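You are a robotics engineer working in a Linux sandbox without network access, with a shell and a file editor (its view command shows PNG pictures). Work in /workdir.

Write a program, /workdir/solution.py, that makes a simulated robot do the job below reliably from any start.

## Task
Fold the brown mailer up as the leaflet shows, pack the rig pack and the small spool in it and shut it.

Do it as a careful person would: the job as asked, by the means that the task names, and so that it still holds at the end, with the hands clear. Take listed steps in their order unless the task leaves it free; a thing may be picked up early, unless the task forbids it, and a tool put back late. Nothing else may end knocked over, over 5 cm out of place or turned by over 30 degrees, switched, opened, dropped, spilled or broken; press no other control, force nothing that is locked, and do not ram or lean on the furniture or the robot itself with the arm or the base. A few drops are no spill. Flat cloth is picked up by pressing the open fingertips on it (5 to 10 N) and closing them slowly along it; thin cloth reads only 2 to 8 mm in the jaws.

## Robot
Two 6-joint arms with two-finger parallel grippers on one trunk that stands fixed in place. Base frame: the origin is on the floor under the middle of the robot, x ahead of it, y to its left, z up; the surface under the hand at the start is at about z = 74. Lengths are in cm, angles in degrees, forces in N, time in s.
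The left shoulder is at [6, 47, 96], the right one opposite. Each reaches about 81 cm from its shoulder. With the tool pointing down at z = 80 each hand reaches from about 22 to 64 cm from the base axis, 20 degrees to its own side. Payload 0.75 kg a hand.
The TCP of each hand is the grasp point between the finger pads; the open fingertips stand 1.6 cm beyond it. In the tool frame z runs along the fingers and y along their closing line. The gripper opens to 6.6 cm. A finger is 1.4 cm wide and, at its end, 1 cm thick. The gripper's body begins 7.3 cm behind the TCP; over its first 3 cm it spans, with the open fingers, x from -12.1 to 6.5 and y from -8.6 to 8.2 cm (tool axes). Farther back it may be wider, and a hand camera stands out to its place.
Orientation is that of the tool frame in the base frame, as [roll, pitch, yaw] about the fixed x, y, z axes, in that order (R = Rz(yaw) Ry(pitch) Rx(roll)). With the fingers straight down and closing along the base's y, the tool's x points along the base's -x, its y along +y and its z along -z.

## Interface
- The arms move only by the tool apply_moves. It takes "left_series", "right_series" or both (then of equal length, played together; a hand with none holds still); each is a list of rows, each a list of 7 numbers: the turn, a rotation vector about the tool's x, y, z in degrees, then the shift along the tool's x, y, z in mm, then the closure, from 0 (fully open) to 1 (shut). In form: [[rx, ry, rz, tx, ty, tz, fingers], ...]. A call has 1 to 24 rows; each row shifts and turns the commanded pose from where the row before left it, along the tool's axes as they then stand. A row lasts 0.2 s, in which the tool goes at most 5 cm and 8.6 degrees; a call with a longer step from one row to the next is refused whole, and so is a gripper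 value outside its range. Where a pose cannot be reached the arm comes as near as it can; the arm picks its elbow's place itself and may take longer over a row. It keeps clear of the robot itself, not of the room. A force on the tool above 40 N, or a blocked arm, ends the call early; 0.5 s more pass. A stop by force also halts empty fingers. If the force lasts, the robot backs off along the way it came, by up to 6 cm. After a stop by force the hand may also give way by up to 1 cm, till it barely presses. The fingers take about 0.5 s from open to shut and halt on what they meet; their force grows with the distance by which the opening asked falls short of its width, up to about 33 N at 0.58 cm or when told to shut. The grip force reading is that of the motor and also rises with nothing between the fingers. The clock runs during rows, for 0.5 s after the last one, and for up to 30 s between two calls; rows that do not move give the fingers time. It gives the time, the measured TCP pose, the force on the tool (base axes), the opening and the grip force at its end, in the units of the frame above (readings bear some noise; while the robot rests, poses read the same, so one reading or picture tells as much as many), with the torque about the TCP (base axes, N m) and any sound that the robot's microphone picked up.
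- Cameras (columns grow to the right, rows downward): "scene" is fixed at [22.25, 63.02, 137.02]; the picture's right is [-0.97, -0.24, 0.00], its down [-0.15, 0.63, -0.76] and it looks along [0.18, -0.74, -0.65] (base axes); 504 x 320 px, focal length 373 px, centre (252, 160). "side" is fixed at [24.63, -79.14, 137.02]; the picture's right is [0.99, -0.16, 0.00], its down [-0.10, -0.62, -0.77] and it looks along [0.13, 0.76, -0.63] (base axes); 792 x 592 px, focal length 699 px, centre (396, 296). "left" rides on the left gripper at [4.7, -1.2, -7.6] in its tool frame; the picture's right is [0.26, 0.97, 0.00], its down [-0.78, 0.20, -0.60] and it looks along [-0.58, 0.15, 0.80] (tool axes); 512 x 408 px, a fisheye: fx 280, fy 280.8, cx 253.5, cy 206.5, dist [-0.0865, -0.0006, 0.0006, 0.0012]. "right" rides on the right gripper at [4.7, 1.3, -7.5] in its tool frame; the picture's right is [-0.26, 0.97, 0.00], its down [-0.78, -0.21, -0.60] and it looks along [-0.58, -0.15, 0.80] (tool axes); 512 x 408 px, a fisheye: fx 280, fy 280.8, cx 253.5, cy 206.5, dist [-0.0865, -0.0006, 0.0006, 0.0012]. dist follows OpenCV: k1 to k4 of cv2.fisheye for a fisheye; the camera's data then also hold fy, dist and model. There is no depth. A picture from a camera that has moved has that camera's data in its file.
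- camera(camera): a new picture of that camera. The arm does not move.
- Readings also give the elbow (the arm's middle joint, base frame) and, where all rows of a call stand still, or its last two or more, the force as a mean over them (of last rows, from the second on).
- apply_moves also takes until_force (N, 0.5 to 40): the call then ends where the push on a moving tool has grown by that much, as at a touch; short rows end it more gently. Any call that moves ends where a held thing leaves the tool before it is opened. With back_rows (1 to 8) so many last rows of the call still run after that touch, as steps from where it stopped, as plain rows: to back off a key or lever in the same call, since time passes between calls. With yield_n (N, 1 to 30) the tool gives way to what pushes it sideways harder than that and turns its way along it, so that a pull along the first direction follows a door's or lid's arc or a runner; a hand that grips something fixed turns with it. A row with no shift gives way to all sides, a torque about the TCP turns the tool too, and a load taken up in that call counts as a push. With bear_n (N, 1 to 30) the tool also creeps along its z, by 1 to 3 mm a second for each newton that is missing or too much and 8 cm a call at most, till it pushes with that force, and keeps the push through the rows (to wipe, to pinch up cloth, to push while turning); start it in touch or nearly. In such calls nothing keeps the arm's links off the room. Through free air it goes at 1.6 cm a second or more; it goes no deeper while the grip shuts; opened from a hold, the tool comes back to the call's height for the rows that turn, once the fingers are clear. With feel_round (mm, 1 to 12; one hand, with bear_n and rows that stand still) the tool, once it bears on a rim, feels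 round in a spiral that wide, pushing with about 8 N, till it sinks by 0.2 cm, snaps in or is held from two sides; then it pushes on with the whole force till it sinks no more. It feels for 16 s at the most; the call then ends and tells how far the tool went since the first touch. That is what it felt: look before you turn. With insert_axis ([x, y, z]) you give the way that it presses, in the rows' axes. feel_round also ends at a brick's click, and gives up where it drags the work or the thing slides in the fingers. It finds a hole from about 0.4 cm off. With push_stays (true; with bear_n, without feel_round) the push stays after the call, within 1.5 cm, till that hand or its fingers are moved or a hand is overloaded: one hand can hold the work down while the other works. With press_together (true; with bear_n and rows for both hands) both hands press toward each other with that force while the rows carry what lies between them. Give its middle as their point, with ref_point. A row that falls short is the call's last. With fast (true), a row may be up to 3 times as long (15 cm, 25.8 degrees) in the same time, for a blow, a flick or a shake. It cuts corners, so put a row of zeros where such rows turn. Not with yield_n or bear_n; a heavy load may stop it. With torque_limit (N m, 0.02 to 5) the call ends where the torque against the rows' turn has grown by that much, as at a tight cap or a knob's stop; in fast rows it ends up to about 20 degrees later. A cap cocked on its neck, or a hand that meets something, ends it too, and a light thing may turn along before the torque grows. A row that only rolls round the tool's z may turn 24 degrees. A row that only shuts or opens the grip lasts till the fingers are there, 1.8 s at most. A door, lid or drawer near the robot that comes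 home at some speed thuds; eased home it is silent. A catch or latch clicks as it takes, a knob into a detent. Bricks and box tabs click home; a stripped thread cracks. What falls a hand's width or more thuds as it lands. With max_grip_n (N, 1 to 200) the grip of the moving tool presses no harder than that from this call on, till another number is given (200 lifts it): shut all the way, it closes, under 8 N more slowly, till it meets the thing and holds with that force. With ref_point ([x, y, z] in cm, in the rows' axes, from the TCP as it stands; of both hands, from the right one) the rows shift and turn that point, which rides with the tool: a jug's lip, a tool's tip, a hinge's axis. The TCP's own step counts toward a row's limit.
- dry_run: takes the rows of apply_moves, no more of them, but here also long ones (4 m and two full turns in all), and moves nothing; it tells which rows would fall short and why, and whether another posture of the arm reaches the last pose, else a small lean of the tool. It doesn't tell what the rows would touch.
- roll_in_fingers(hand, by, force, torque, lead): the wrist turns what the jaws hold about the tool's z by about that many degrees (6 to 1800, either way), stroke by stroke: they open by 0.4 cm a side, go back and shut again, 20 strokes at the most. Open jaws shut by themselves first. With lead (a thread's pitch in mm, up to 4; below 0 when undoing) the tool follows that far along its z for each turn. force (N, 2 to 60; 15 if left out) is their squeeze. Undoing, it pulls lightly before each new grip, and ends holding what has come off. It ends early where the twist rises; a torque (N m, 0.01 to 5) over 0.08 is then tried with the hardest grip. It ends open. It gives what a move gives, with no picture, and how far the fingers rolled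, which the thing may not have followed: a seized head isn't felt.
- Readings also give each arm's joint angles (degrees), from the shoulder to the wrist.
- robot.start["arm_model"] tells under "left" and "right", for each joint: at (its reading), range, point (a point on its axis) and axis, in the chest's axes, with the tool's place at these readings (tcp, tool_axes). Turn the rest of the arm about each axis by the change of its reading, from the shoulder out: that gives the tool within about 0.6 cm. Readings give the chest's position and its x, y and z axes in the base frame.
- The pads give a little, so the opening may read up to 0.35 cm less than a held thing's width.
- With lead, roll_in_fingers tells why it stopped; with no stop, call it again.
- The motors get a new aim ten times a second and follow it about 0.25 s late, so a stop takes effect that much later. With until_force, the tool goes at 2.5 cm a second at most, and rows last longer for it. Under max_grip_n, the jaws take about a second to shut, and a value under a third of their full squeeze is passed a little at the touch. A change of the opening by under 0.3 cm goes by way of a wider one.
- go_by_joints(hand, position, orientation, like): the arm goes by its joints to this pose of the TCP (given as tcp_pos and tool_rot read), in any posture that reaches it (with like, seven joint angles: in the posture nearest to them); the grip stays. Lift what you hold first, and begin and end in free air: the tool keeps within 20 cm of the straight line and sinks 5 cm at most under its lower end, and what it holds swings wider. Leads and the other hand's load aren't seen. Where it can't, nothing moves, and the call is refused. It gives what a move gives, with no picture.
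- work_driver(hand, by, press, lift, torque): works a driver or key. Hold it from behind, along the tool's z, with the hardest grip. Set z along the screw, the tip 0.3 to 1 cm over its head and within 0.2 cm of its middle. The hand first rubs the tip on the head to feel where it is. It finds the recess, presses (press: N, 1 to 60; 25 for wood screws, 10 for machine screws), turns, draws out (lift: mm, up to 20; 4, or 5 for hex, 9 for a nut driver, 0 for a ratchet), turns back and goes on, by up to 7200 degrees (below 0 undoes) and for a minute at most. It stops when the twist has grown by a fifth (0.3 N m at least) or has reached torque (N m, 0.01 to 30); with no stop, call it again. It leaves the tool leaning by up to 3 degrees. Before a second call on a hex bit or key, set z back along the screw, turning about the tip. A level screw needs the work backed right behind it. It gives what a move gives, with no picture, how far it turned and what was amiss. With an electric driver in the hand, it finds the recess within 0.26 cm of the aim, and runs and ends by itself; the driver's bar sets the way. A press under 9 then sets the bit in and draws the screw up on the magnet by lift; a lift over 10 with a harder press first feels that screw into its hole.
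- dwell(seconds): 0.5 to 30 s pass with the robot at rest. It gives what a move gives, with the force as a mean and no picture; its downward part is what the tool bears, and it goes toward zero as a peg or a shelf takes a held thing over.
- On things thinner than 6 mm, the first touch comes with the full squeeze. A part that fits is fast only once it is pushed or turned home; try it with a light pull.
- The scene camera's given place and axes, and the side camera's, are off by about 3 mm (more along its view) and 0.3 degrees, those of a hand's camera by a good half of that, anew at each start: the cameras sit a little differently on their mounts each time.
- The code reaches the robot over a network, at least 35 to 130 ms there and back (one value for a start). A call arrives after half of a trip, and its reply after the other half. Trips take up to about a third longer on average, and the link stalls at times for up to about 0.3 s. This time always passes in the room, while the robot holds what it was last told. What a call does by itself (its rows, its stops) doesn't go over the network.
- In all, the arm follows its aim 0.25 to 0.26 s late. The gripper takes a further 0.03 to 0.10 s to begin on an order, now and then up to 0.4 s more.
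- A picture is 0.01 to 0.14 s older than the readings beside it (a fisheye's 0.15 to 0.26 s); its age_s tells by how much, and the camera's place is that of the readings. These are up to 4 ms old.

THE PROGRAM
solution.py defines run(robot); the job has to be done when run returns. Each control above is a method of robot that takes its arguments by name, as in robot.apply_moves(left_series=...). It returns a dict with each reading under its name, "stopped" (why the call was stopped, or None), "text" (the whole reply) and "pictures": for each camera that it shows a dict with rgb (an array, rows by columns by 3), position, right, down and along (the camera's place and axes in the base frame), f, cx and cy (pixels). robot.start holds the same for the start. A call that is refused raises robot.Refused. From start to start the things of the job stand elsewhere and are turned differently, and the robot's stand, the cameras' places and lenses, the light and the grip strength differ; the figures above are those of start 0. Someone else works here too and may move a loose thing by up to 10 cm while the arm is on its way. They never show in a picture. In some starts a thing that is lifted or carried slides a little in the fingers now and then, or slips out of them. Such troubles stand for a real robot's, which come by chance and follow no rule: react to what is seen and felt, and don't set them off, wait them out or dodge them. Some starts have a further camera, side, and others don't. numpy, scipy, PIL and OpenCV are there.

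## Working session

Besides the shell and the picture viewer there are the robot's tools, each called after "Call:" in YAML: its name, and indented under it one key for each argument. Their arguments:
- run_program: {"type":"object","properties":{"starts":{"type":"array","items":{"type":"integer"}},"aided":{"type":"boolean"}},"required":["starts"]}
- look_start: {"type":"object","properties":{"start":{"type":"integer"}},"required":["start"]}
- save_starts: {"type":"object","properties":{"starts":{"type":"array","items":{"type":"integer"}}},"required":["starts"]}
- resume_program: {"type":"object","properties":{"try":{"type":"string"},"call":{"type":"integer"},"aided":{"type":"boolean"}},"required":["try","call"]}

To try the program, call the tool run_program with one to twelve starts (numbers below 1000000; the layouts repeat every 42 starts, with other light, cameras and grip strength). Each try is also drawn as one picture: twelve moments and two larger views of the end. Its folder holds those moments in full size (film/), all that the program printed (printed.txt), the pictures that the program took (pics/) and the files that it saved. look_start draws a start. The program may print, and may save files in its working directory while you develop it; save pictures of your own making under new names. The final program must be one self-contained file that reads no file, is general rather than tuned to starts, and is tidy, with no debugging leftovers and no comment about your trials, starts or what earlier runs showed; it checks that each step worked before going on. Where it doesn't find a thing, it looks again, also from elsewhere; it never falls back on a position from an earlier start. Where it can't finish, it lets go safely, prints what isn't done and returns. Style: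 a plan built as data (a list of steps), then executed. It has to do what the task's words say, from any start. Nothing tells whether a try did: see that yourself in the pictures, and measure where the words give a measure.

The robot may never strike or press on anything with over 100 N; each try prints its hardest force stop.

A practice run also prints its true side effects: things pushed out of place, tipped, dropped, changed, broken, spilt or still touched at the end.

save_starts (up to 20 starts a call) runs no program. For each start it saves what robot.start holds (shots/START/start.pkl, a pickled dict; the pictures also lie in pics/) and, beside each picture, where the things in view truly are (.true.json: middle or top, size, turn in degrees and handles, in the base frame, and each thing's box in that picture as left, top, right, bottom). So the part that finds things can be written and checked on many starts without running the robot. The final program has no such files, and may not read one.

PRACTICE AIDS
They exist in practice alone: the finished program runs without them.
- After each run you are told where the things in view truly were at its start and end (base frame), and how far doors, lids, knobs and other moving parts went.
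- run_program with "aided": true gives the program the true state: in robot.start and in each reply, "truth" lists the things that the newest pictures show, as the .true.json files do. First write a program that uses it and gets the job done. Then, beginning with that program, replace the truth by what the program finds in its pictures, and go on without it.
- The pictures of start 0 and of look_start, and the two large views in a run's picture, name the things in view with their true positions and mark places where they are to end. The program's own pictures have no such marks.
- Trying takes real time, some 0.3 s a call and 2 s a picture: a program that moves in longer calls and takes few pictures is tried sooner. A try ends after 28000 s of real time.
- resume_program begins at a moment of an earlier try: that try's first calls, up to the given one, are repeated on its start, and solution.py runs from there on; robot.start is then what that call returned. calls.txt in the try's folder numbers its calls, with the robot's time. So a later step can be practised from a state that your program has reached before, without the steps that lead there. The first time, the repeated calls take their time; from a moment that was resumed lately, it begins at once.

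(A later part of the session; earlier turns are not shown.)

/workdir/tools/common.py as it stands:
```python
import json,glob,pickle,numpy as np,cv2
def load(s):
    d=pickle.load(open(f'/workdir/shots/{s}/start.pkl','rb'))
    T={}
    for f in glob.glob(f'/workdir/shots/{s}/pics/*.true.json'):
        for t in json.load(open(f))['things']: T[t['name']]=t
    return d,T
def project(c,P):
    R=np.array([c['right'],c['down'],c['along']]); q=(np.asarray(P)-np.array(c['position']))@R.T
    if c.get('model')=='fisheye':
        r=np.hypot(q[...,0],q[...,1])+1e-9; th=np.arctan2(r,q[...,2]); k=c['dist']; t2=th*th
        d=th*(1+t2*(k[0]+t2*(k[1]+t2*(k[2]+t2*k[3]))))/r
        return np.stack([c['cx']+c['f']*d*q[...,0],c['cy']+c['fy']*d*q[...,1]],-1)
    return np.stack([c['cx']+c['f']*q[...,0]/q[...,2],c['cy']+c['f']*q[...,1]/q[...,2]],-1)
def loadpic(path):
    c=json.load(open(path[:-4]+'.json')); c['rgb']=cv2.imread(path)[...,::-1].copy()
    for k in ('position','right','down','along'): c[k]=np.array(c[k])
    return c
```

```bash
cd /workdir && sed -n 290,570p parts/5_job.py
```

```text
        self.maybe(back_earL=(18, 60))
        self.lead(self.left, *route(self.box))
        self.let_go(self.left)
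        self.box = self.box.folded(back_earL=46)
        self.look()

    def push(self, arm, name, plan, keys, seconds, rest, **also):
        """Push a panel over, give its crease time to set, and let it spring back."""
        _, (over, back) = self.begin(arm, plan, keys, [name], 1.2)
        before, self.box = self.box, self.box.folded(**{name: rest}, **also)
        near = {other: (self.box[other] - 14, self.box[other] + 14) for other in [*also, *over[0].shun] if self.box[other] > 0}
        self.maybe(**{name: sorted((before[name], rest * 1.15))}, **near)
        self.go(arm, *over)
        self.wait(seconds)
        self.go(arm, *back)
        self.look()

    def crease_front(self):
        """The right hand presses the right flap on the table while the left folds the front wall far over.
        The nearer the two are to one line, the less the blank turns away."""
        def plan(x, tilt, spin):
            R = self.box.tool(0, tilt, spin)
            p = self.box.at(x, 2.5, CARD + lowest(R))
            return [[Way(p + 6 * EZ, R, 0), Way(p + .8 * EZ), Way(p, push=-18 * EZ, rows=3)]]
        keys = ranked((11.5, 13, 15, 17.5, 19.7), (45, 35, 52), (0, 180, 270))
        _, (ways,) = self.begin(self.right, plan, keys, enough=.9)
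        self.go(self.right, *ways)
        self.grips[self.right] = Grip('flap', None, 0)
        self.rig.bear(self.right, 20)
        self.push(self.left, 'front', lambda *key: front_ways(self.box, 6.8, *key, 157, 88), product(SPINS, (0, 15)), 6, 88,
                  front_earL=-14, front_earR=-14)
        self.park(self.right)

    def raise_back(self):
        """Roll the back wall far over by its ear, then slide the mailer to its next place."""
        self.park(self.right)
        rolled = dict(back=80, back_earL=0)
        there = self.station(BOXING, self.box.folded(**rolled))

        def route(box):
            up = box.moved([39, np.clip(box.pose[1], 17, 22), -67]).folded(back=95, back_earL=0)
            roll = [up, up.folded(back=136, back_earL=-17), up] if box['back'] < 55 else []
            light = (roll or [box])[-1].folded(**rolled, lift=.7)
            return roll + [light, light.moved(there), light.moved(there).folded(lift=0)]
        keys = [(180 - slope, 2.2) for slope in (22, 28, 36)]
        self.pinch(self.left, 'back_earL', (-10.9, 8.6), keys, route, max(58 - self.box['back_earL'] - self.box['back'], 0), .7)
        states = route(self.box)
        self.maybe(*(dict(back=angle, back_earL=max(44 - angle, 3)) for angle in range(0, 85, 14)))
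        if len(states) > 3:
            self.lead(self.left, *states[:2])
            self.wait(5)
        self.lead(self.left, *states[-4:])
        self.let_go(self.left)
        self.box = self.box.folded(back=73, back_earL=5)
        self.look()

    def hold_back(self):
        """The right hand pinches the back wall from its right end, sets it upright and presses it down."""
        keys = [(slope, 6 / cosd(slope)) for slope in (26, 30, 36, 44)]
        self.pinch(self.right, 'back', (7.2, 8.6), keys, lambda box: [box.folded(back=90)], slack=1.5,
                   but=['back_earR', 'lid', 'wingR'], push=16)

    def recline(self):
        _, (over, back) = self.begin(self.left, lambda *key: recline_ways(self.box, *key, -84),
                                     product((270, 235), SPINS), ['tuck'])
        self.box = self.box.folded(lid=-49, wingR=18)
        self.maybe(lid=(-63, 0), wingR=(0, 30))
        self.go(self.left, *over)
        self.wait(2)
        self.go(self.left, *back)
        self.look()

    def fold_ear(self, name):
        sign, back = SIDE[name[-1]], name.startswith('back')

        def plan(lean, spin):
            def axes(angle):
                part = np.clip((angle - 15) / 55, 0, 1) if back else 1
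                return self.box.tool(90 - sign * (90 + lean[0] * part), 48 + (lean[1] - 48) * part, spin)
            point = (sign * 11.8, 6.6) if back else (sign * 11.7, -6.6)
            return push_ways(self.box, name, point, 156 + 2 * self.attempt, 80, axes, [twin])
        twin = ('front_ear' if back else 'back_ear') + name[-1]
        leans = [(35, 40), (35, 25), (0, 35), (70, 35), (70, 25)] if back else [(15, 38), (30, 38), (0, 38), (35, 27), (60, 30)]
        keys, sagged = ranked(leans, SPINS), dict(front=78) if name == 'front_earL' else {}
        if sign > 0:
            self.present(self.right, plan, keys, [name], self.tipped())
        self.push(self.left if sign < 0 else self.right, name, plan, keys, 3, 86, **sagged)

    def right_front(self):
        """Set the front wall upright."""
        self.push(self.left, 'front', lambda spin: front_ways(self.box, -3.5, spin, 0, 97, 82), product(SPINS), 1, 88)

    def close_left(self):
        """The right hand raises the mailer so that the left gets under the flap and rolls it over."""
        key, (scoop, lift, roll) = self.begin(self.left, lambda *key: side_ways('L', *key, self.box, self.box, 9),
                                              product((-.4, -1.1), (180, 0), (8, 0, 14)), side_angles('L'))
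        level = self.box
        self.maybe(*side_outcomes('L'))
        self.lead(self.right, level.folded(tip=-5, lift=1.05) if level['outerL'] < 30 else level)
        self.go(self.left, *scoop)
        self.lead(self.right, level, push=16)
        self.go(self.left, *lift, *roll)
        self.latch(self.left, 'L', *key)

    def close_right(self):
        """The left hand sets the tipped mailer down while the right raises the flap, and then makes way."""
        left, right = self.left, self.right
        there = self.station(CLOSING, self.box.folded(tip=0, lift=0, **side_angles('R', 90, 90, 90)))
        plan = lambda *key: side_ways('R', *key, self.box, self.box.moved(there).folded(tip=0, lift=0), -10)
        keys = list(product((-.4,), (180, 0), (14, 8, 20, 0, -10)))
        self.present(right, plan, keys, side_angles('R'), self.tipped())
        key, (scoop, lift, roll) = self.begin(right, plan, keys, side_angles('R'))
        self.maybe(*side_outcomes('R'))
        self.go(right, *scoop)
        held = [Way(*self.grips[left].pose(way.box), step=9) for way in lift]
        self.rig.play({right: right.path(lift, 20), left: left.path(held, 20)})
        self.box = lift[-1].box
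        self.let_go(left)
        self.go(left, Way(left.pose(left.want)[0] + 1.5 * EZ - 7 * self.box.R[:, 0]))
        self.go(right, *roll)
        self.latch(right, 'R', *key)

    def latch(self, arm, side, along, spin, lean):
        """Squeeze the double wall and rock the hand, now hard, now lightly, till the tab drops into its slot."""
        box, clicks = self.box, self.rig.clicks
        p, upright = astride(box, side, along, spin, lean)
        self.box = box.folded(**side_outcomes(side)[0], front=87, back=90)
        self.go(arm, Way(p, upright, 0, rows=2), Way(rows=2))
        for gap, push, tilts in ROCKING:
            self.go(arm, *[Way(p, box.tool(90 + 90 * SIDE[side], tilt, spin, lean), gap, -push * EZ, 3) for tilt in tilts],
                    sliding=True)
            if self.rig.clicks > clicks:
                break
        self.go(arm, Way(p, upright, push=NOTHING, rows=2), Way(gap=3, rows=3), Way(p + 7.5 * EZ), sliding=True)
        self.look()

    def seat(self, side):
        """Press a side wall's top strip till its tab clicks into the base."""
        arm, clicks = self.left if side == 'L' else self.right, self.rig.clicks

        def plan(*key):
            p, R = astride(self.box, side, *key, 1.05, 6.15)
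            return [[Way(p + 2.5 * EZ, R, 0), Way(p + .5 * EZ), Way(p, push=-(28 + 3 * self.attempt) * EZ, rows=4), Way(rows=3),
                     Way(p + .3 * EZ, push=NOTHING, rows=2), Way(p + 5 * EZ)]]
        _, (ways,) = self.begin(arm, plan, product((-.4,), (180, 0), (8, 14, 0, 20)))
        self.box = self.box.folded(**side_angles(side, 90, 93, 86))
        self.maybe(side_angles(side, 90, 66, 112), *side_outcomes(side)[:3])
        self.go(arm, *ways)
        self.look()
        if self.rig.clicks > clicks or self.box['top' + side] > 84:
            self.seated.add(side)

    def take_wall(self, arm, side, *states):
        """Pinch a finished side wall from above, in a way that allows for these states."""
        def plan(*key):
            p, R = astride(self.box, side, *key)
            return [[Way(p + 7.5 * EZ, R, 3.4), Way(p)],
                    [Way(*astride(state, side, *key), 1, box=state) for state in self.box.toward(*states)[::3]]]
        self.park(self.other(arm))
        (along, spin, lean), (ways, _) = self.begin(arm, plan, product((-1,), (180, 0), (14, 7, 0, -7)),
                                                    [*side_angles(side), 'front_ear' + side, 'back_ear' + side], 3)
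        self.go(arm, *ways)
        self.grips[arm] = Grip('wall', partial(astride, side=side, along=along, spin=spin, lean=lean), 3, 6.5)
        self.go(arm, Way(gap=0, rows=4))

    def tipped(self):
        """States with the right end in the air, those that suit the right arm best first."""
        ranked = sorted(product((0, -2, 3), (0, 2, 4, 7), (0, -12, 12), (0, 2, 4)),
                        key=lambda change: length(np.multiply(change, [1, 1, .25, .8])))
        return [self.box.moved(np.add(TIPPED, change[:3])).folded(tip=10, lift=change[3]) for change in ranked]

    def tip_up(self):
        """Raise the mailer's right end by its left wall."""
        self.take_wall(self.left, 'L', self.box.folded(tip=10), self.tipped()[0], self.box.moved(CLOSING))
        self.lead(self.left, self.box.folded(tip=10))

    def spot(self, item):
        """Where an item lies, if a camera sees it now."""
        places = (item.spot(self.eyes.view(name)) for name in ['right'] + self.eyes.fixed)
        return next((place for place in places if place is not None), None)

    def find_item(self, item):
        for lookout in [None] + LOOKOUTS:
            if lookout:
                self.travel(self.right, self.right.posture(np.array(lookout), hand_axes(270, 15, 90)), OPEN)
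            place = self.spot(item)
            if place is not None:
                return place
        raise Stuck(f'the {item.name} is not to be seen')

    def pack(self, item):
        self.park(self.left)
        place = self.find_item(item)
        if not self.box.contains(place[:3]):
            self.fetch(item, place)
            place = self.find_item(item)
        if self.box.contains(place[:3]):
            self.packed.add(item.name)

    def fetch(self, item, place):
        """Pick an item up and lay it in the mailer."""
        arm = self.right
        plan = lambda *key: pack_ways(self.box, item, place, *key)
        for _ in range(4):
            keys = ranked((20, 28), range(0, 360, 20) if item.round else (place[3], place[3] + 180), (270, 90),
                          (0, 8, -8, 15, -15, 21, -21, 27, -27, 33, -33))
            gate, grasp, *key = self.approach(arm, plan, keys, ['boards'], 1)
            before, place = place, self.spot(item)
            if place is None:
                raise Stuck(f'the {item.name} is not where it was')
            twist = 0 if item.round else wrap(2 * (place[3] - grasp)) / 2
            if length(place[:2] - before[:2]) < 1.5 and abs(twist) < 10:
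                break
        else:
            raise Stuck(f'the {item.name} does not stay in its place')
        key = gate, grasp + twist, *key
        self.go(arm, *plan(*key)[0], free=True)
        self.go(arm, Way(gap=0, rows=4))
        if abs(arm.width - item.width) > .6:
            raise Stuck(f'the hand missed the {item.name}')
        self.go(arm, *[replace(way, gap=0) for way in plan(*key)[1]])
        self.look()
        _, _, enter, leave = plan(*key)
        self.go(arm, *[replace(way, gap=0) for way in enter])
        self.go(arm, *leave)

    def hold_lid(self):
        keys = [(slope, 7.1 / cosd(slope)) for slope in (10, 22, 34)]
        self.box = self.box.folded(wingR=0)
        self.pinch(self.right, 'lid', (5.6, 15.5), keys, lambda box: [box.folded(lid=-8)], slack=2,
                   but=['wingR', 'tuck'], push=6)

    def fold_wing(self, side, top):
        sign = SIDE[side]

        def plan(azimuth, tilt, spin):
            R = self.box.tool(90 - sign * (90 + azimuth), tilt, spin)
            return push_ways(self.box, 'wing' + side, (sign * 11.3, 16.4), top, 85, lambda angle: R)
        self.push(self.left if sign < 0 else self.right, 'wing' + side, plan,
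                  product((0, -20, 20), (50, 65, 80), (0, 90, 180, 270)), 3, 92)

    def fold_tuck(self):
        def plan(lean, spin):
            R = self.box.tool(*lean, spin)
            return push_ways(self.box, 'tuck', (-4, 24.4), 118, 62, lambda angle: R)
        self.push(self.left, 'tuck', plan, product([(180, 35), (180, 55), (150, 35)], range(0, 360, 45)), 2, 56)

    def hold_tuck(self):
        keys = [(azimuth, 3.2 / sind(azimuth)) for azimuth in (90, 115, 135)]
        self.pinch(self.left, 'tuck', (-2, 23), keys, lambda box: [box], slack=1.3, push=12)
        self.let_go(self.right)

    def tuck_in(self):
        """The right hand props the back wall while the left brings the lid down."""
        def plan(azimuth, spin):
            R, behind_it = self.box.tool(azimuth, 58, spin), self.box.R[:, 1]
            p = touching(self.box, 'back', (4.5, 9.3), R, -.1)
            return [[Way(p + 3 * behind_it - 4 * R[:, 2], R, 0), Way(p + 1.5 * behind_it), Way(p)]]
        self.let_go(self.left)
        _, (ways,) = self.begin(self.right, plan, product((15, 30, 45), range(0, 360, 45)), ['back'])
        self.go(self.right, *ways)
        self.grips[self.right] = Grip('prop', None, 0, 8)
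        _, (ways,) = self.begin(self.left, lambda *key: shut_ways(self.box, *key), product((3,), (90, 270)), ['tuck', 'lid'])
        self.maybe(*(dict(lid=lid, tuck=68) for lid in (self.box['lid'], 15, 32, 49)), lid=(60, 90))
        self.box = self.box.folded(lid=73, tuck=95)
        self.go(self.left, *ways, sliding=True)
        self.look()

    def press_lid(self):
        def plan(spin):
            p, R = self.box.at(0, -3.3, 6.1), self.box.tool(0, 0, spin)
            return [[Way(p + 6 * EZ, R, 0), Way(p + 2.4 * EZ), Way(p, step=.5), Way(push=-26 * EZ, rows=5), Way(rows=3),
                     Way(p + .4 * EZ, push=NOTHING, rows=2), Way(p + 8 * EZ)]]
        _, (ways,) = self.begin(self.left, plan, product((0, 90, 180, 270)), ['lid', 'tuck'])
        self.box = self.box.folded(lid=90, tuck=90)
        self.maybe(dict(lid=49, tuck=68), lid=(62, 90))
        self.go(self.left, *ways)
        self.park(self.right)
        self.look()
```

```bash
cd /workdir && cat parts/7_plan.py && cat harness.py && cat fake.py && cat solution.py && cat build.sh last.sh
```

```text
# ---------------------------------------------------------------- the plan

@dataclass
class Step:
    """What to do, how to tell that it is done, and how often to try."""
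    act: callable
    done: callable
    args: tuple = ()
    tries: int = 2
    needed: bool = True


@dataclass
class Stage:
    """Steps that are begun again from the first when one of them fails. The last one is the stage's aim."""
    name: str
    steps: list
    rounds: int = 3


def past(name, angle):
    return lambda job: (job.box[name] - angle) * np.sign(angle) >= 0


def either(*tests):
    return lambda job: any(test(job) for test in tests)


def holding(name):
    return lambda job: job.holds(name)


def near(station, within):
    return lambda job: job.is_at(station, within)


def folded_in(ear):
    """The ear stands well in, a little less so after some tries, or the side flap already lies over it."""
    return Step(Job.fold_ear, either(lambda job: job.box[ear] > 84 - 5 * max(job.attempt, 1), past('outer' + ear[-1], 30)),
                (ear,), 3)


def seated(side):
    return lambda job: side in job.seated


PLAN = [
    Stage('finding the blank', [Step(Job.survey, lambda job: job.table is not None, tries=4)], 1),
    Stage('raising an ear as a handle', [
        Step(Job.drag, near(FOLDING, 6), tries=6),
        Step(Job.ratchet, past('back_earL', 36), ('back_earL', 7.6), 6)]),
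    Stage('folding the front wall up', [
        Step(Job.carry, near(FOLDING, 3)),
        Step(Job.ratchet, past('front', 26), ('front', 3), 7),
        Step(Job.crease_front, past('front', 78))], 4),
    Stage('folding the back wall up', [
        Step(Job.carry, near(FOLDING, 3)),
        Step(Job.raise_back, past('back', 55))]),
    Stage('closing the left side', [
        Step(Job.raise_back, either(near(BOXING, 6), past('back_earL', 30)), tries=1, needed=False),
        Step(Job.hold_back, holding('back')),
        Step(Job.recline, past('lid', -38)),
        *map(folded_in, ('back_earL', 'front_earL', 'back_earL')),
        Step(Job.right_front, past('front', 84)),
        Step(Job.close_left, past('outerL', 82), tries=1),
        Step(Job.seat, seated('L'), ('L',))]),
    Stage('closing the right side', [
        Step(Job.tip_up, holding('wall')),
        *map(folded_in, ('back_earR', 'front_earR', 'back_earR')),
        Step(Job.close_right, past('outerR', 82), tries=1),
        Step(Job.seat, seated('R'), ('R',))]),
    *[Stage('packing the ' + item.name, [Step(Job.pack, lambda job, name=item.name: name in job.packed, (item,))], 4)
      for item in (PACK, SPOOL)],
    Stage('folding the left wing and the tuck flap', [
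        Step(Job.hold_lid, holding('lid')),
        Step(Job.fold_wing, past('wingL', 84), ('L', 156)),
        Step(Job.fold_tuck, past('tuck', 45))]),
    Stage('folding the right wing', [
        Step(Job.hold_tuck, holding('tuck')),
        Step(Job.fold_wing, past('wingR', 85), ('R', 176))]),
    Stage('shutting the lid', [
        Step(Job.tuck_in, past('lid', 62), tries=1),
        Step(Job.press_lid, past('lid', 85))]),
]


def recover(job, why):
    print(f'Trying again: {why}.')
    for arm in sorted((job.left, job.right), key=lambda arm: arm in job.grips):
        try:
            job.back_off(arm)
        except (Stuck, job.rig.robot.Refused):
            job.grips.pop(arm, None)
    try:
        job.find_again()
    except (Stuck, job.rig.robot.Refused) as why:
        print(f'Still {why}.')


def take(job, step):
    """Try a step till it is done."""
    for job.attempt in range(step.tries):
        if step.done(job):
            break
        held = bool(job.grips)
        try:
            step.act(job, *step.args)
        except (Stuck, job.rig.robot.Refused) as why:
            recover(job, why)
            if held:
                return False
    return step.done(job) or not step.needed


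def complete(job, stage):
    for _ in range(stage.rounds):
        if stage.steps[-1].done(job) or all(take(job, step) for step in stage.steps):
            return True
    return False


def run(robot):
    job = Job(robot)
    for index, stage in enumerate(PLAN):
        if not complete(job, stage):
            print('Not done: ' + ', '.join(later.name for later in PLAN[index:]) + '.')
            break
    for arm in (job.left, job.right):
        job.park(arm)
"development only: runs mailer.py with logging, checkpoints and (optionally) the truth in place of vision"
import sys,os,time,pickle,copy,traceback
sys.path.insert(0,'/workdir')
import mailer
from mailer import *
np.set_printoptions(precision=1,suppress=True,linewidth=200)
NAMES={'front wall':'front','back wall':'back','lid':'lid','tuck flap':'tuck'}
for w,s in(('left','L'),('right','R')):
    NAMES.update({f'{w} front ear':'front_ear'+s,f'{w} back ear':'back_ear'+s,f'{w} lid wing':'wing'+s,f'{w} outer wall':'outer'+s,f'{w} wall top':'top'+s,f'{w} inner wall':'inner'+s})
short=lambda n:n.replace('front_ear','fe').replace('back_ear','be').replace('outer','o').replace('inner','i').replace('top','t').replace('wing','w')
def log(*a):
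    with open('log.txt','a') as f: print(*a,file=f)
class Proxy:
    def __init__(s,robot,calls=0):
        s.robot,s.start,s.Refused,s.calls,s.truth,s.time,s.pics=robot,robot.start,robot.Refused,calls,{},0,[]; s.note(robot.start); s.wait=0; s.peak=0
    def note(s,r):
        for t in r.get('truth') or []: s.truth[t['name']]=dict(t,call=s.calls)
        s.time=r.get('time',s.time)
    shown={}; nth=0
    def trace(s,r,kw):
        h='left' if 'left_series' in kw else 'right'; b=s.job.box; A={NAMES[t['name'][13:]]:t['now'] for t in r.get('truth') or [] if 'now' in t and t['name'][13:] in NAMES}
        new={k:v for k,v in A.items() if abs(v-s.shown.get(k,0))>2}; s.shown={**s.shown,**new}
        log('    ~%s w%.2f/%.0f'%(h[0],r[h+'_grip_width'],r[h+'_finger_force']),'F%d,%d,%d'%tuple(np.array(r[h+'_ft_force'])@b.R),' '.join(f'{short(k)}={v:.0f}' for k,v in new.items()))
    def __getattr__(s,name):
        def call(**kw):
            t=time.time(); s.calls+=1
            try: r=getattr(s.robot,name)(**kw)
            except s.Refused as e: log('    refused',name,str(e)[:110]); raise
            s.wait+=time.time()-t; s.note(r)
            if name=='camera': s.pics.append((s.calls,kw['camera'])); s.nth+=1
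            if r.get('stopped'): log('    stop',s.calls,re.sub('stopped in |the force on the tool passed its limit at |\\(the readings.*','',str(r['stopped']))[:70])
            if TRACE and name=='apply_moves' and (lambda h:r[h+'_grip_width']>.5 and r[h+'_finger_force']>2 or r[h+'_ft_force'][2]>7)('left' if 'left_series' in kw else 'right') and s.job.key.split()[0] in TRACE: s.trace(r,kw)
            for m in re.findall('heard[^\n]*',r['text']): log('    ',s.calls,m[:40])
            return r
        return call
class DevJob(Job):
    use_truth=True; offset=NOTHING; last=NOTHING; shown={}; key=''
    def true_box(s,base,since):
        T={k:t for k,t in s.rig.robot.truth.items() if t['call']>=since}
        if 'brown mailer' not in T: return None,{}
        m=T['brown mailer']; A={NAMES[k[13:]]:t['now'] for k,t in T.items() if 'now' in t and k[13:] in NAMES}
        s.tilt=m['tilt']
        return Box(s.offset+[*m['centre'][:2],m['yaw']],{**base.angles,**{k:v for k,v in A.items() if abs(v)>1.5 or base[k]}}),A
    def choose(s,arm,*a,**k):
        r=s.chosen=super().choose(arm,*a,**k); return r
    def approach(s,*a,**k):
        try: return super().approach(*a,**k)
        finally: r=s.chosen; sys._getframe(1).f_code.co_name=='present' or log('   ',','.join('%.3g'%v for v in np.hstack(r[2])) if r[2] else '','' if r[0]>.7 else '%.1f %s'%(r[0],r[1][4:10]))
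    def observe(s,states,doubt):
        rb=s.rig.robot; since=rb.calls+1; rb.pics=[]; t0=time.process_time()
        state=dict(states=[(b.pose,b.angles) for b in states],doubt=doubt,arms=copy.deepcopy(s.rig.arms),grips=[g.name for g in s.grips.values()],step=s.key,
                   cameras={n:(c.errors.copy(),c.table,c.table_share) for n,c in s.eyes.cameras.items()})
        try: seen=super().observe(states,doubt); err=None
        except Stuck as e: seen,err=None,e
        true,A=s.true_box(states[0],since)
        pickle.dump(dict(state,pics=rb.pics,nth=rb.nth,true=true and (true.pose,true.angles),known=A),open('look_%03d.pkl'%since,'wb'))
        ref=true or seen
        if ref:
            new={k:v for k,v in ref.angles.items() if abs(v-s.shown.get(k,0))>2.5}; s.shown={**s.shown,**new}
            off='' if not true else 'LOST' if seen is None else (str(seen.pose-true.pose) if seen.apart(true)>.5 else '')+' '.join(f'{short(k)}{seen[k]-v:+.0f}' for k,v in A.items() if abs(seen[k]-v)>5)
            moved=abs(ref.pose-s.last)@[1,1,.3]>.9; s.last=ref.pose if moved else s.last
            if new or off or moved: log('    @%d'%since,'%.1f,%.1f,%.0f'%tuple(ref.pose) if moved else '',' '.join(f'{short(k)}={v:.0f}' for k,v in new.items()),('TILT%d'%s.tilt if true and s.tilt else ''),'<'+off+'>' if off else '')
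        if s.use_truth and true: return true
        if err: raise err
        return seen
    def spot(s,item):
        rb=s.rig.robot; rb.pics=[]; since=rb.calls+1; seen=super().spot(item); t=rb.truth.get(item.name); fresh=t and t['call']>=since
        place=np.array([*t['centre'],t['yaw']]) if fresh else None
        if fresh and seen is not None:
            e=seen-place; e[3]=0 if item.round else wrap(2*e[3])/2
        log('    item',rb.pics[-1][1],'' if seen is None else seen,'NONE' if seen is None else '<%s>'%e if fresh else '', 'TILT%d'%t['tilt'] if fresh and t.get('tilt') else '', 'inbox '+str((place[:3]-s.box.origin)@s.box.R) if fresh and s.box.contains(place[:3]) else '')
        pickle.dump(dict(arms=copy.deepcopy(s.rig.arms),pics=rb.pics,nth=rb.nth,truth=rb.truth,box=(s.box.pose,s.box.angles),item=item.name,cameras={n:(c.errors.copy(),c.table,c.table_share) for n,c in s.eyes.cameras.items()}),open('item_%03d.pkl'%rb.calls,'wb'))
        return place if s.use_truth and fresh and seen is None else seen
    def save(s,name):
        rb=s.rig.robot; s.rig.robot=None; shots=s.eyes.shots; s.eyes.shots=[]; 
        try: pickle.dump(s,open(name,'wb'))
        finally: s.rig.robot=rb; s.eyes.shots=shots
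def wrap_steps():
    for i,stage in enumerate(PLAN):
        for step in stage.steps:
            def act(job,*args,inner=step.act,i=i):
                rb=job.rig.robot; job.key=inner.__name__+''.join(' '+str(getattr(a,'name',a)) for a in args[:1]); job.stage=i
                log(f'{job.key} c{rb.calls}'); job.save('ck_%03d.pkl'%rb.calls)
                try: inner(job,*args)
                except Stuck as e: log('    STUCK','' if str(e).startswith('stopped') else e); raise
            step.act=act
T0=time.time(); TRACE=[]; mailer.print=lambda *a:None
def go(robot,truth=True,stop=99,resume=None,first=None,trace=()):
    wrap_steps()
    if resume:
        job=pickle.load(open(resume,'rb')); job.rig.robot=Proxy(robot,int(resume[-7:-4])); first=job.stage if first is None else first
    else: job=DevJob(Proxy(robot)); first=0
    job.use_truth=truth; rb=job.rig.robot; rb.job=job; TRACE.extend(trace)
    try:
        for i,stage in list(enumerate(PLAN))[first:stop]:
            if not complete(job,stage): log('FAILED',stage.name); print('FAILED',stage.name); break
        else: log('ALL DONE')
        job.stage=i+1; job.save('ck_%03d.pkl'%rb.calls); log(f'end call {rb.calls} t={rb.time:.0f} real={time.time()-T0:.0f}/{rb.wait:.0f}')
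        if stop==99:
            for arm in(job.left,job.right): job.park(arm)
    except Exception: log(traceback.format_exc()); print('CRASH')
    return job
def survey_report(job):
    m=job.rig.robot.truth.get('brown mailer')
    if m: job.offset=(job.box.pose-[*m['centre'][:2],m['yaw']])*[1,1,0]; log('    blank off',job.offset)
    for n,c in job.eyes.cameras.items():
        res=[v.reckoned(c.errors).offset_to(seen.carried(job.box.R,job.box.origin)) for v,seen,_ in job.eyes.shots if v.camera is c]
        log('   ',n,len(res),c.errors,'rms',np.sqrt(np.mean(np.square(res),0)).round(2).tolist() if res else '')
    t=job.table; img=np.dstack([t.to_leaflet==0,t.to_edge>0,t.to_board==0]).astype(np.uint8)*200
    for pose,col in((job.box.pose,(255,255,255)),(job.station(FOLDING,job.box),(0,0,0))):
        for p in job.box.moved(pose).rim(): i,k=np.rint((p[:2]-t.CORNER)/t.CELL).astype(int); img[np.clip(i,0,159),np.clip(k,0,219)]=col
    cv2.imwrite('table.png',img[::-1,::-1])
_survey=Job.survey
def survey(job): _survey(job); survey_report(job)
PLAN[0].steps[0].act=survey
"kinematic stand-in: runs the plan with ideal outcomes, to check reach and room"
import sys,pickle,time; sys.path[:0]=['/workdir','/workdir/tools']
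import harness; from harness import *
from common import load
OUT=[]
class Rb:
    class Refused(Exception): pass
class FakeRig(Rig):
    rows_n=holding=0
    def play(s,paths,squeeze=200,**kw):
        for a,p in paths.items():
            a.want,a.gap,a.push=p[-1]; a.q=a.want.copy(); a.width=max(s.holding or .3,a.gap+(1.1 if squeeze<20 else 0)); s.holding=s.holding if a.gap>0 else 0; s.rows_n+=len(p)
    def jump(s,a,q): a.want=q; a.q=q.copy()
    def wait(s,t): pass
mailer.Rig=FakeRig
class FakeJob(Job):
    def observe(s,states,doubt): return states[0]
    def choose(s,arm,*a,**k):
        r=super().choose(arm,*a,**k); OUT.append((s.key,r[0],r[1][4:],r[2],s.box.pose)); return r
    def spot(s,item): s.rig.holding=item.width; return s.items[item.name]
    def fetch(s,item,place): super().fetch(item,place); s.rig.holding=0; s.items[item.name]=np.r_[s.box.at(item.slot,0,1.15),0]
    def find_item(s,item): return s.items[item.name]
class Open:
    def room(s,p): return 9
    room_to_lie=lambda s,r:9
def make(start,table=None):
    d,T=load(start); rb=Rb(); rb.start=d; j=FakeJob(rb); m=T['brown mailer']; j.box=Box([*m['centre'][:2],m['yaw']]); j.table=table or Open(); j.key=''
    j.items={n:np.array([*T[n]['centre'],T[n]['yaw']]) for n in('rig pack','small spool')}
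    j.park(j.right); return j
def dry(j,first=1,last=99):
    for stage in PLAN[first:last]:
        for step in stage.steps:
            j.key=step.act.__name__+''.join(' '+str(getattr(a,'name',a)) for a in step.args[:1])
            for j.attempt in range(step.tries):
                if step.done(j): break
                try: step.act(j,*step.args)
                except Stuck as e: return f'{j.key}: {e} at {j.box.pose}'
            if not step.done(j): return f'{j.key} not done'
if __name__=='__main__':
    j=make(int(sys.argv[1])); t=time.time(); print(dry(j),time.time()-t,j.rig.rows_n)
    for o in OUT: print(o[0],'%.1f'%o[1],o[2],str(o[3]).replace('np.float64',''),o[4])
import sys; sys.path.insert(0,'/workdir')
from harness import *
def run(robot):
    for st in PLAN: st.rounds=min(st.rounds,2)
    go(robot,trace=['close_left','close_right','seat','tuck_in','press_lid'])
#!/bin/bash
cd /workdir; cat parts/[0-9]_*.py > mailer.py
#!/bin/bash
# last.sh [start] [from-line-pattern]: log of the newest try
d=$(ls -d /workdir/runs/*_start${1:-*} | tail -1); echo $d; sed -n "/${2:-.}/,\$p" $d/log.txt | sed 's/\[ */[/; s/  */ /g' | awk '/^[a-zA-Z]/{printf "\n%s",$0;next}{printf " ;%s",$0}' | cut -c1-${3:-420}; echo
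```

```bash
cd /workdir && for s in 13 30; do ./last.sh $s "^pack" 500; done
```

```text
/workdir/runs/080_start13

pack rig pack c323 ; item side [44. -16.2 75.8 81.7] <[ 0.2 0.3 0. -0.3]>  ; 20,81.7,270,27 -0.3 mailer ; item side [44.3 -16.4 75.8 82.7] <[0.5 0.1 0. 0.7]>  ; item right [31.6 14.4 75.8 -1.9] <[0.2 0.2 0.7 0.1]> inbox [-2.6 -0.1 1.1]
pack small spool c340 ; item side NONE  ; 20,160,270,8  ; item right [34.4 -15.4 75.8 562.5] <[-0.2 -0.3 0. 0. ]>  ; @349 back=84  ; item right [31.5 9.3 75.8 -0.2] <[ 0.3 0.5 -0.3 0. ]> TILT21 inbox [ 2.9 -0.1 2.1]
hold_lid c354 ; 22,7.66,1  ; @356 <wR-26> ; @362 lid=-9 wR=-0 TILT1 <wR+23>
fold_wing L c364 ; -20,65,180  ; @366 TILT1 <tR-6> ; @373 wL=83 
fold_wing L c376 ; -20,65,180 
fold_tuck c388 ; 180,55,180  ; @397 30.5,11.4,-89 TILT1 
fold_tuck c400 ; 180,55,180 
fold_tuck c412 ; 180,55,180 
fold_tuck c424 ; 180,55,180 
FAILED folding the left wing and the tuck flap
end call 436 t=636 real=1212/1089

/workdir/runs/080_start30

pack rig pack c328 ; item right [41.7 -22.7 75.8 157.8] <[-0.3 -0.8 0. -0.2]>  ; 20,158,90,-27 -0.6 mailer ; STUCK the right arm has no room for the mailer
pack rig pack c333 ; item right [41.7 -22.7 75.8 158.4] <[-0.3 -0.8 0. 0.4]>  ; 20,158,90,-27 0.1 mailer ; item right [42.1 -22.6 75.8 877.9] <[ 0.1 -0.7 0. -0.1]>  ; item right [31.3 14. 75.8 0.7] <[ 0.1 -0.8 0.7 0.7]> inbox [-3.6 -0.1 1.1]
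pack small spool c346 ; item side NONE  ; 20,340,90,-8  ; item right [45.5 -14.1 75.8 -720. ] <[ 0. -0.8 0. 0. ]>  ; @355 back=84  ; item right [31.3 7.8 75.8 480. ] <[ 0. -0.6 0.7 0. ]> inbox [ 2.8 -0. 1.1]
hold_lid c360 ; 22,7.66,-1  ; @362 tR=92 iR=87 <wR-20> ; @368 31.0,11.0,-89 lid=-9 wR=1 <wR+18>
fold_wing L c370 ; -20,65,180  ; @379 wL=81 
fold_wing L c382 ; -20,65,180  ; @391 wL=85 
fold_tuck c394 ; 180,55,180  ; @403 30.3,10.9,-88 
fold_tuck c406 ; 180,55,180 
fold_tuck c418 ; 180,55,180 
fold_tuck c430 ; 180,55,180 
FAILED folding the left wing and the tuck flap
end call 442 t=655 real=1207/1082
```

```bash
cd /workdir && cat tools/items.py && ls runs/080_start13 | grep item | tr '\n' ' ' && OMP_NUM_THREADS=1 python tools/items.py 080
```

```text
import sys; sys.path[:0]=['/workdir','/workdir/tools']
from looks import *
from common import load
def err(item,p,t):
    if p is None: return 'none'
    e=p-[*t['centre'],t['yaw']]; e[3]=0 if item.round else wrap(2*e[3])/2; return e
if sys.argv[1]=='shots':
    for s in range(42):
        d,T=load(s); rb=Rb(); rb.start=d; rig=Rig(rb); eyes=Eyes(rig); out=[]; t0=time.time()
        for n,p in d['pictures'].items():
            v=eyes.view(n,p)
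            for item in(PACK,SPOOL):
                e=err(item,item.spot(v),T[item.name]); big=3 if n in('left','right') else .9
                out.append('-' if isinstance(e,str) else '+' if length(e[:2])<big and abs(e[2])<.3 and abs(e[3])<3*big+3 else f'({n} {item.name} {e})')
        print(s,''.join(out),end='  ')
    print(list(d['pictures']),time.time()-t0)
else:
    for f in sorted(sum((glob.glob(f'/workdir/runs/{r}*/item_*.pkl') for r in sys.argv[1:]),[])):
        L=pickle.load(open(f,'rb')); run=os.path.dirname(f)
        print(f[14:],*[f'{v.name} {err(i,i.spot(v),L["truth"][i.name])}' for v in views(run,L) for i in(PACK,SPOOL)])
item_327.pkl item_331.pkl item_340.pkl item_343.pkl item_345.pkl item_354.pkl 080_start13/item_327.pkl right none right [0.1 0.2 0.  0. ] scene none scene none side [ 0.2  0.3  0.  -0.3] side [0.2 0.2 0.  0. ]
080_start13/item_331.pkl right none right none scene none scene none side [0.5 0.1 0.  0.7] side none
080_start13/item_340.pkl right [0.2 0.2 0.7 0.1] right none
080_start13/item_343.pkl right none right none scene none scene none side [0.  0.2 0.7 3.3] side none
080_start13/item_345.pkl right none right [-0.2 -0.3  0.   0. ]
080_start13/item_354.pkl right none right [ 0.3  0.5 -0.3  0. ]
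080_start30/item_330.pkl right [-0.3 -0.8  0.  -0.2] right none
080_start30/item_334.pkl right [-0.3 -0.8  0.   0.4] right none
080_start30/item_336.pkl right [ 0.1 -0.7  0.  -0.1] right [ 0.  -0.7  0.   0. ]
080_start30/item_346.pkl right [ 0.1 -0.8  0.7  0.7] right none
080_start30/item_349.pkl right [ 0.  -0.8  0.7  1. ] right none scene none scene none side none side none
080_start30/item_351.pkl right none right [ 0.  -0.8  0.   0. ]
080_start30/item_360.pkl right none right [ 0.  -0.6  0.7  0. ]
080_start5/item_316.pkl right none right [ 0.3 -0.6  0.   0. ] scene none scene [ 0.5 -0.7  0.   0. ] side [ 0.3 -0.7  0.   0.7] side none
080_start5/item_322.pkl right none right [ 0.3 -0.6  0.   0. ] scene none scene [ 0.5 -0.7  0.   0. ] side [ 0.3 -0.7  0.   0.7] side none
080_start5/item_328.pkl right none right [ 0.3 -0.6  0.   0. ] scene none scene [ 0.5 -0.7  0.   0. ] side [ 0.3 -0.7  0.   0.7] side none
080_start5/item_334.pkl right none right [ 0.3 -0.6  0.   0. ] scene none scene [ 0.5 -0.7  0.   0. ] side [ 0.3 -0.7  0.   0.7] side none
080_start7/item_341.pkl right [-0.  -0.7  0.   1.5] right [-0.  -0.6  0.   0. ]
080_start7/item_345.pkl right [-0.1 -0.7  0.   1. ] right [-0.  -0.6  0.   0. ]
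080_start7/item_349.pkl right [-0.1 -0.7  0.   1.7] right [-0.  -0.6  0.   0. ]
080_start7/item_353.pkl right [-0.1 -0.7  0.   1.7] right [-0.  -0.6  0.   0. ]
```

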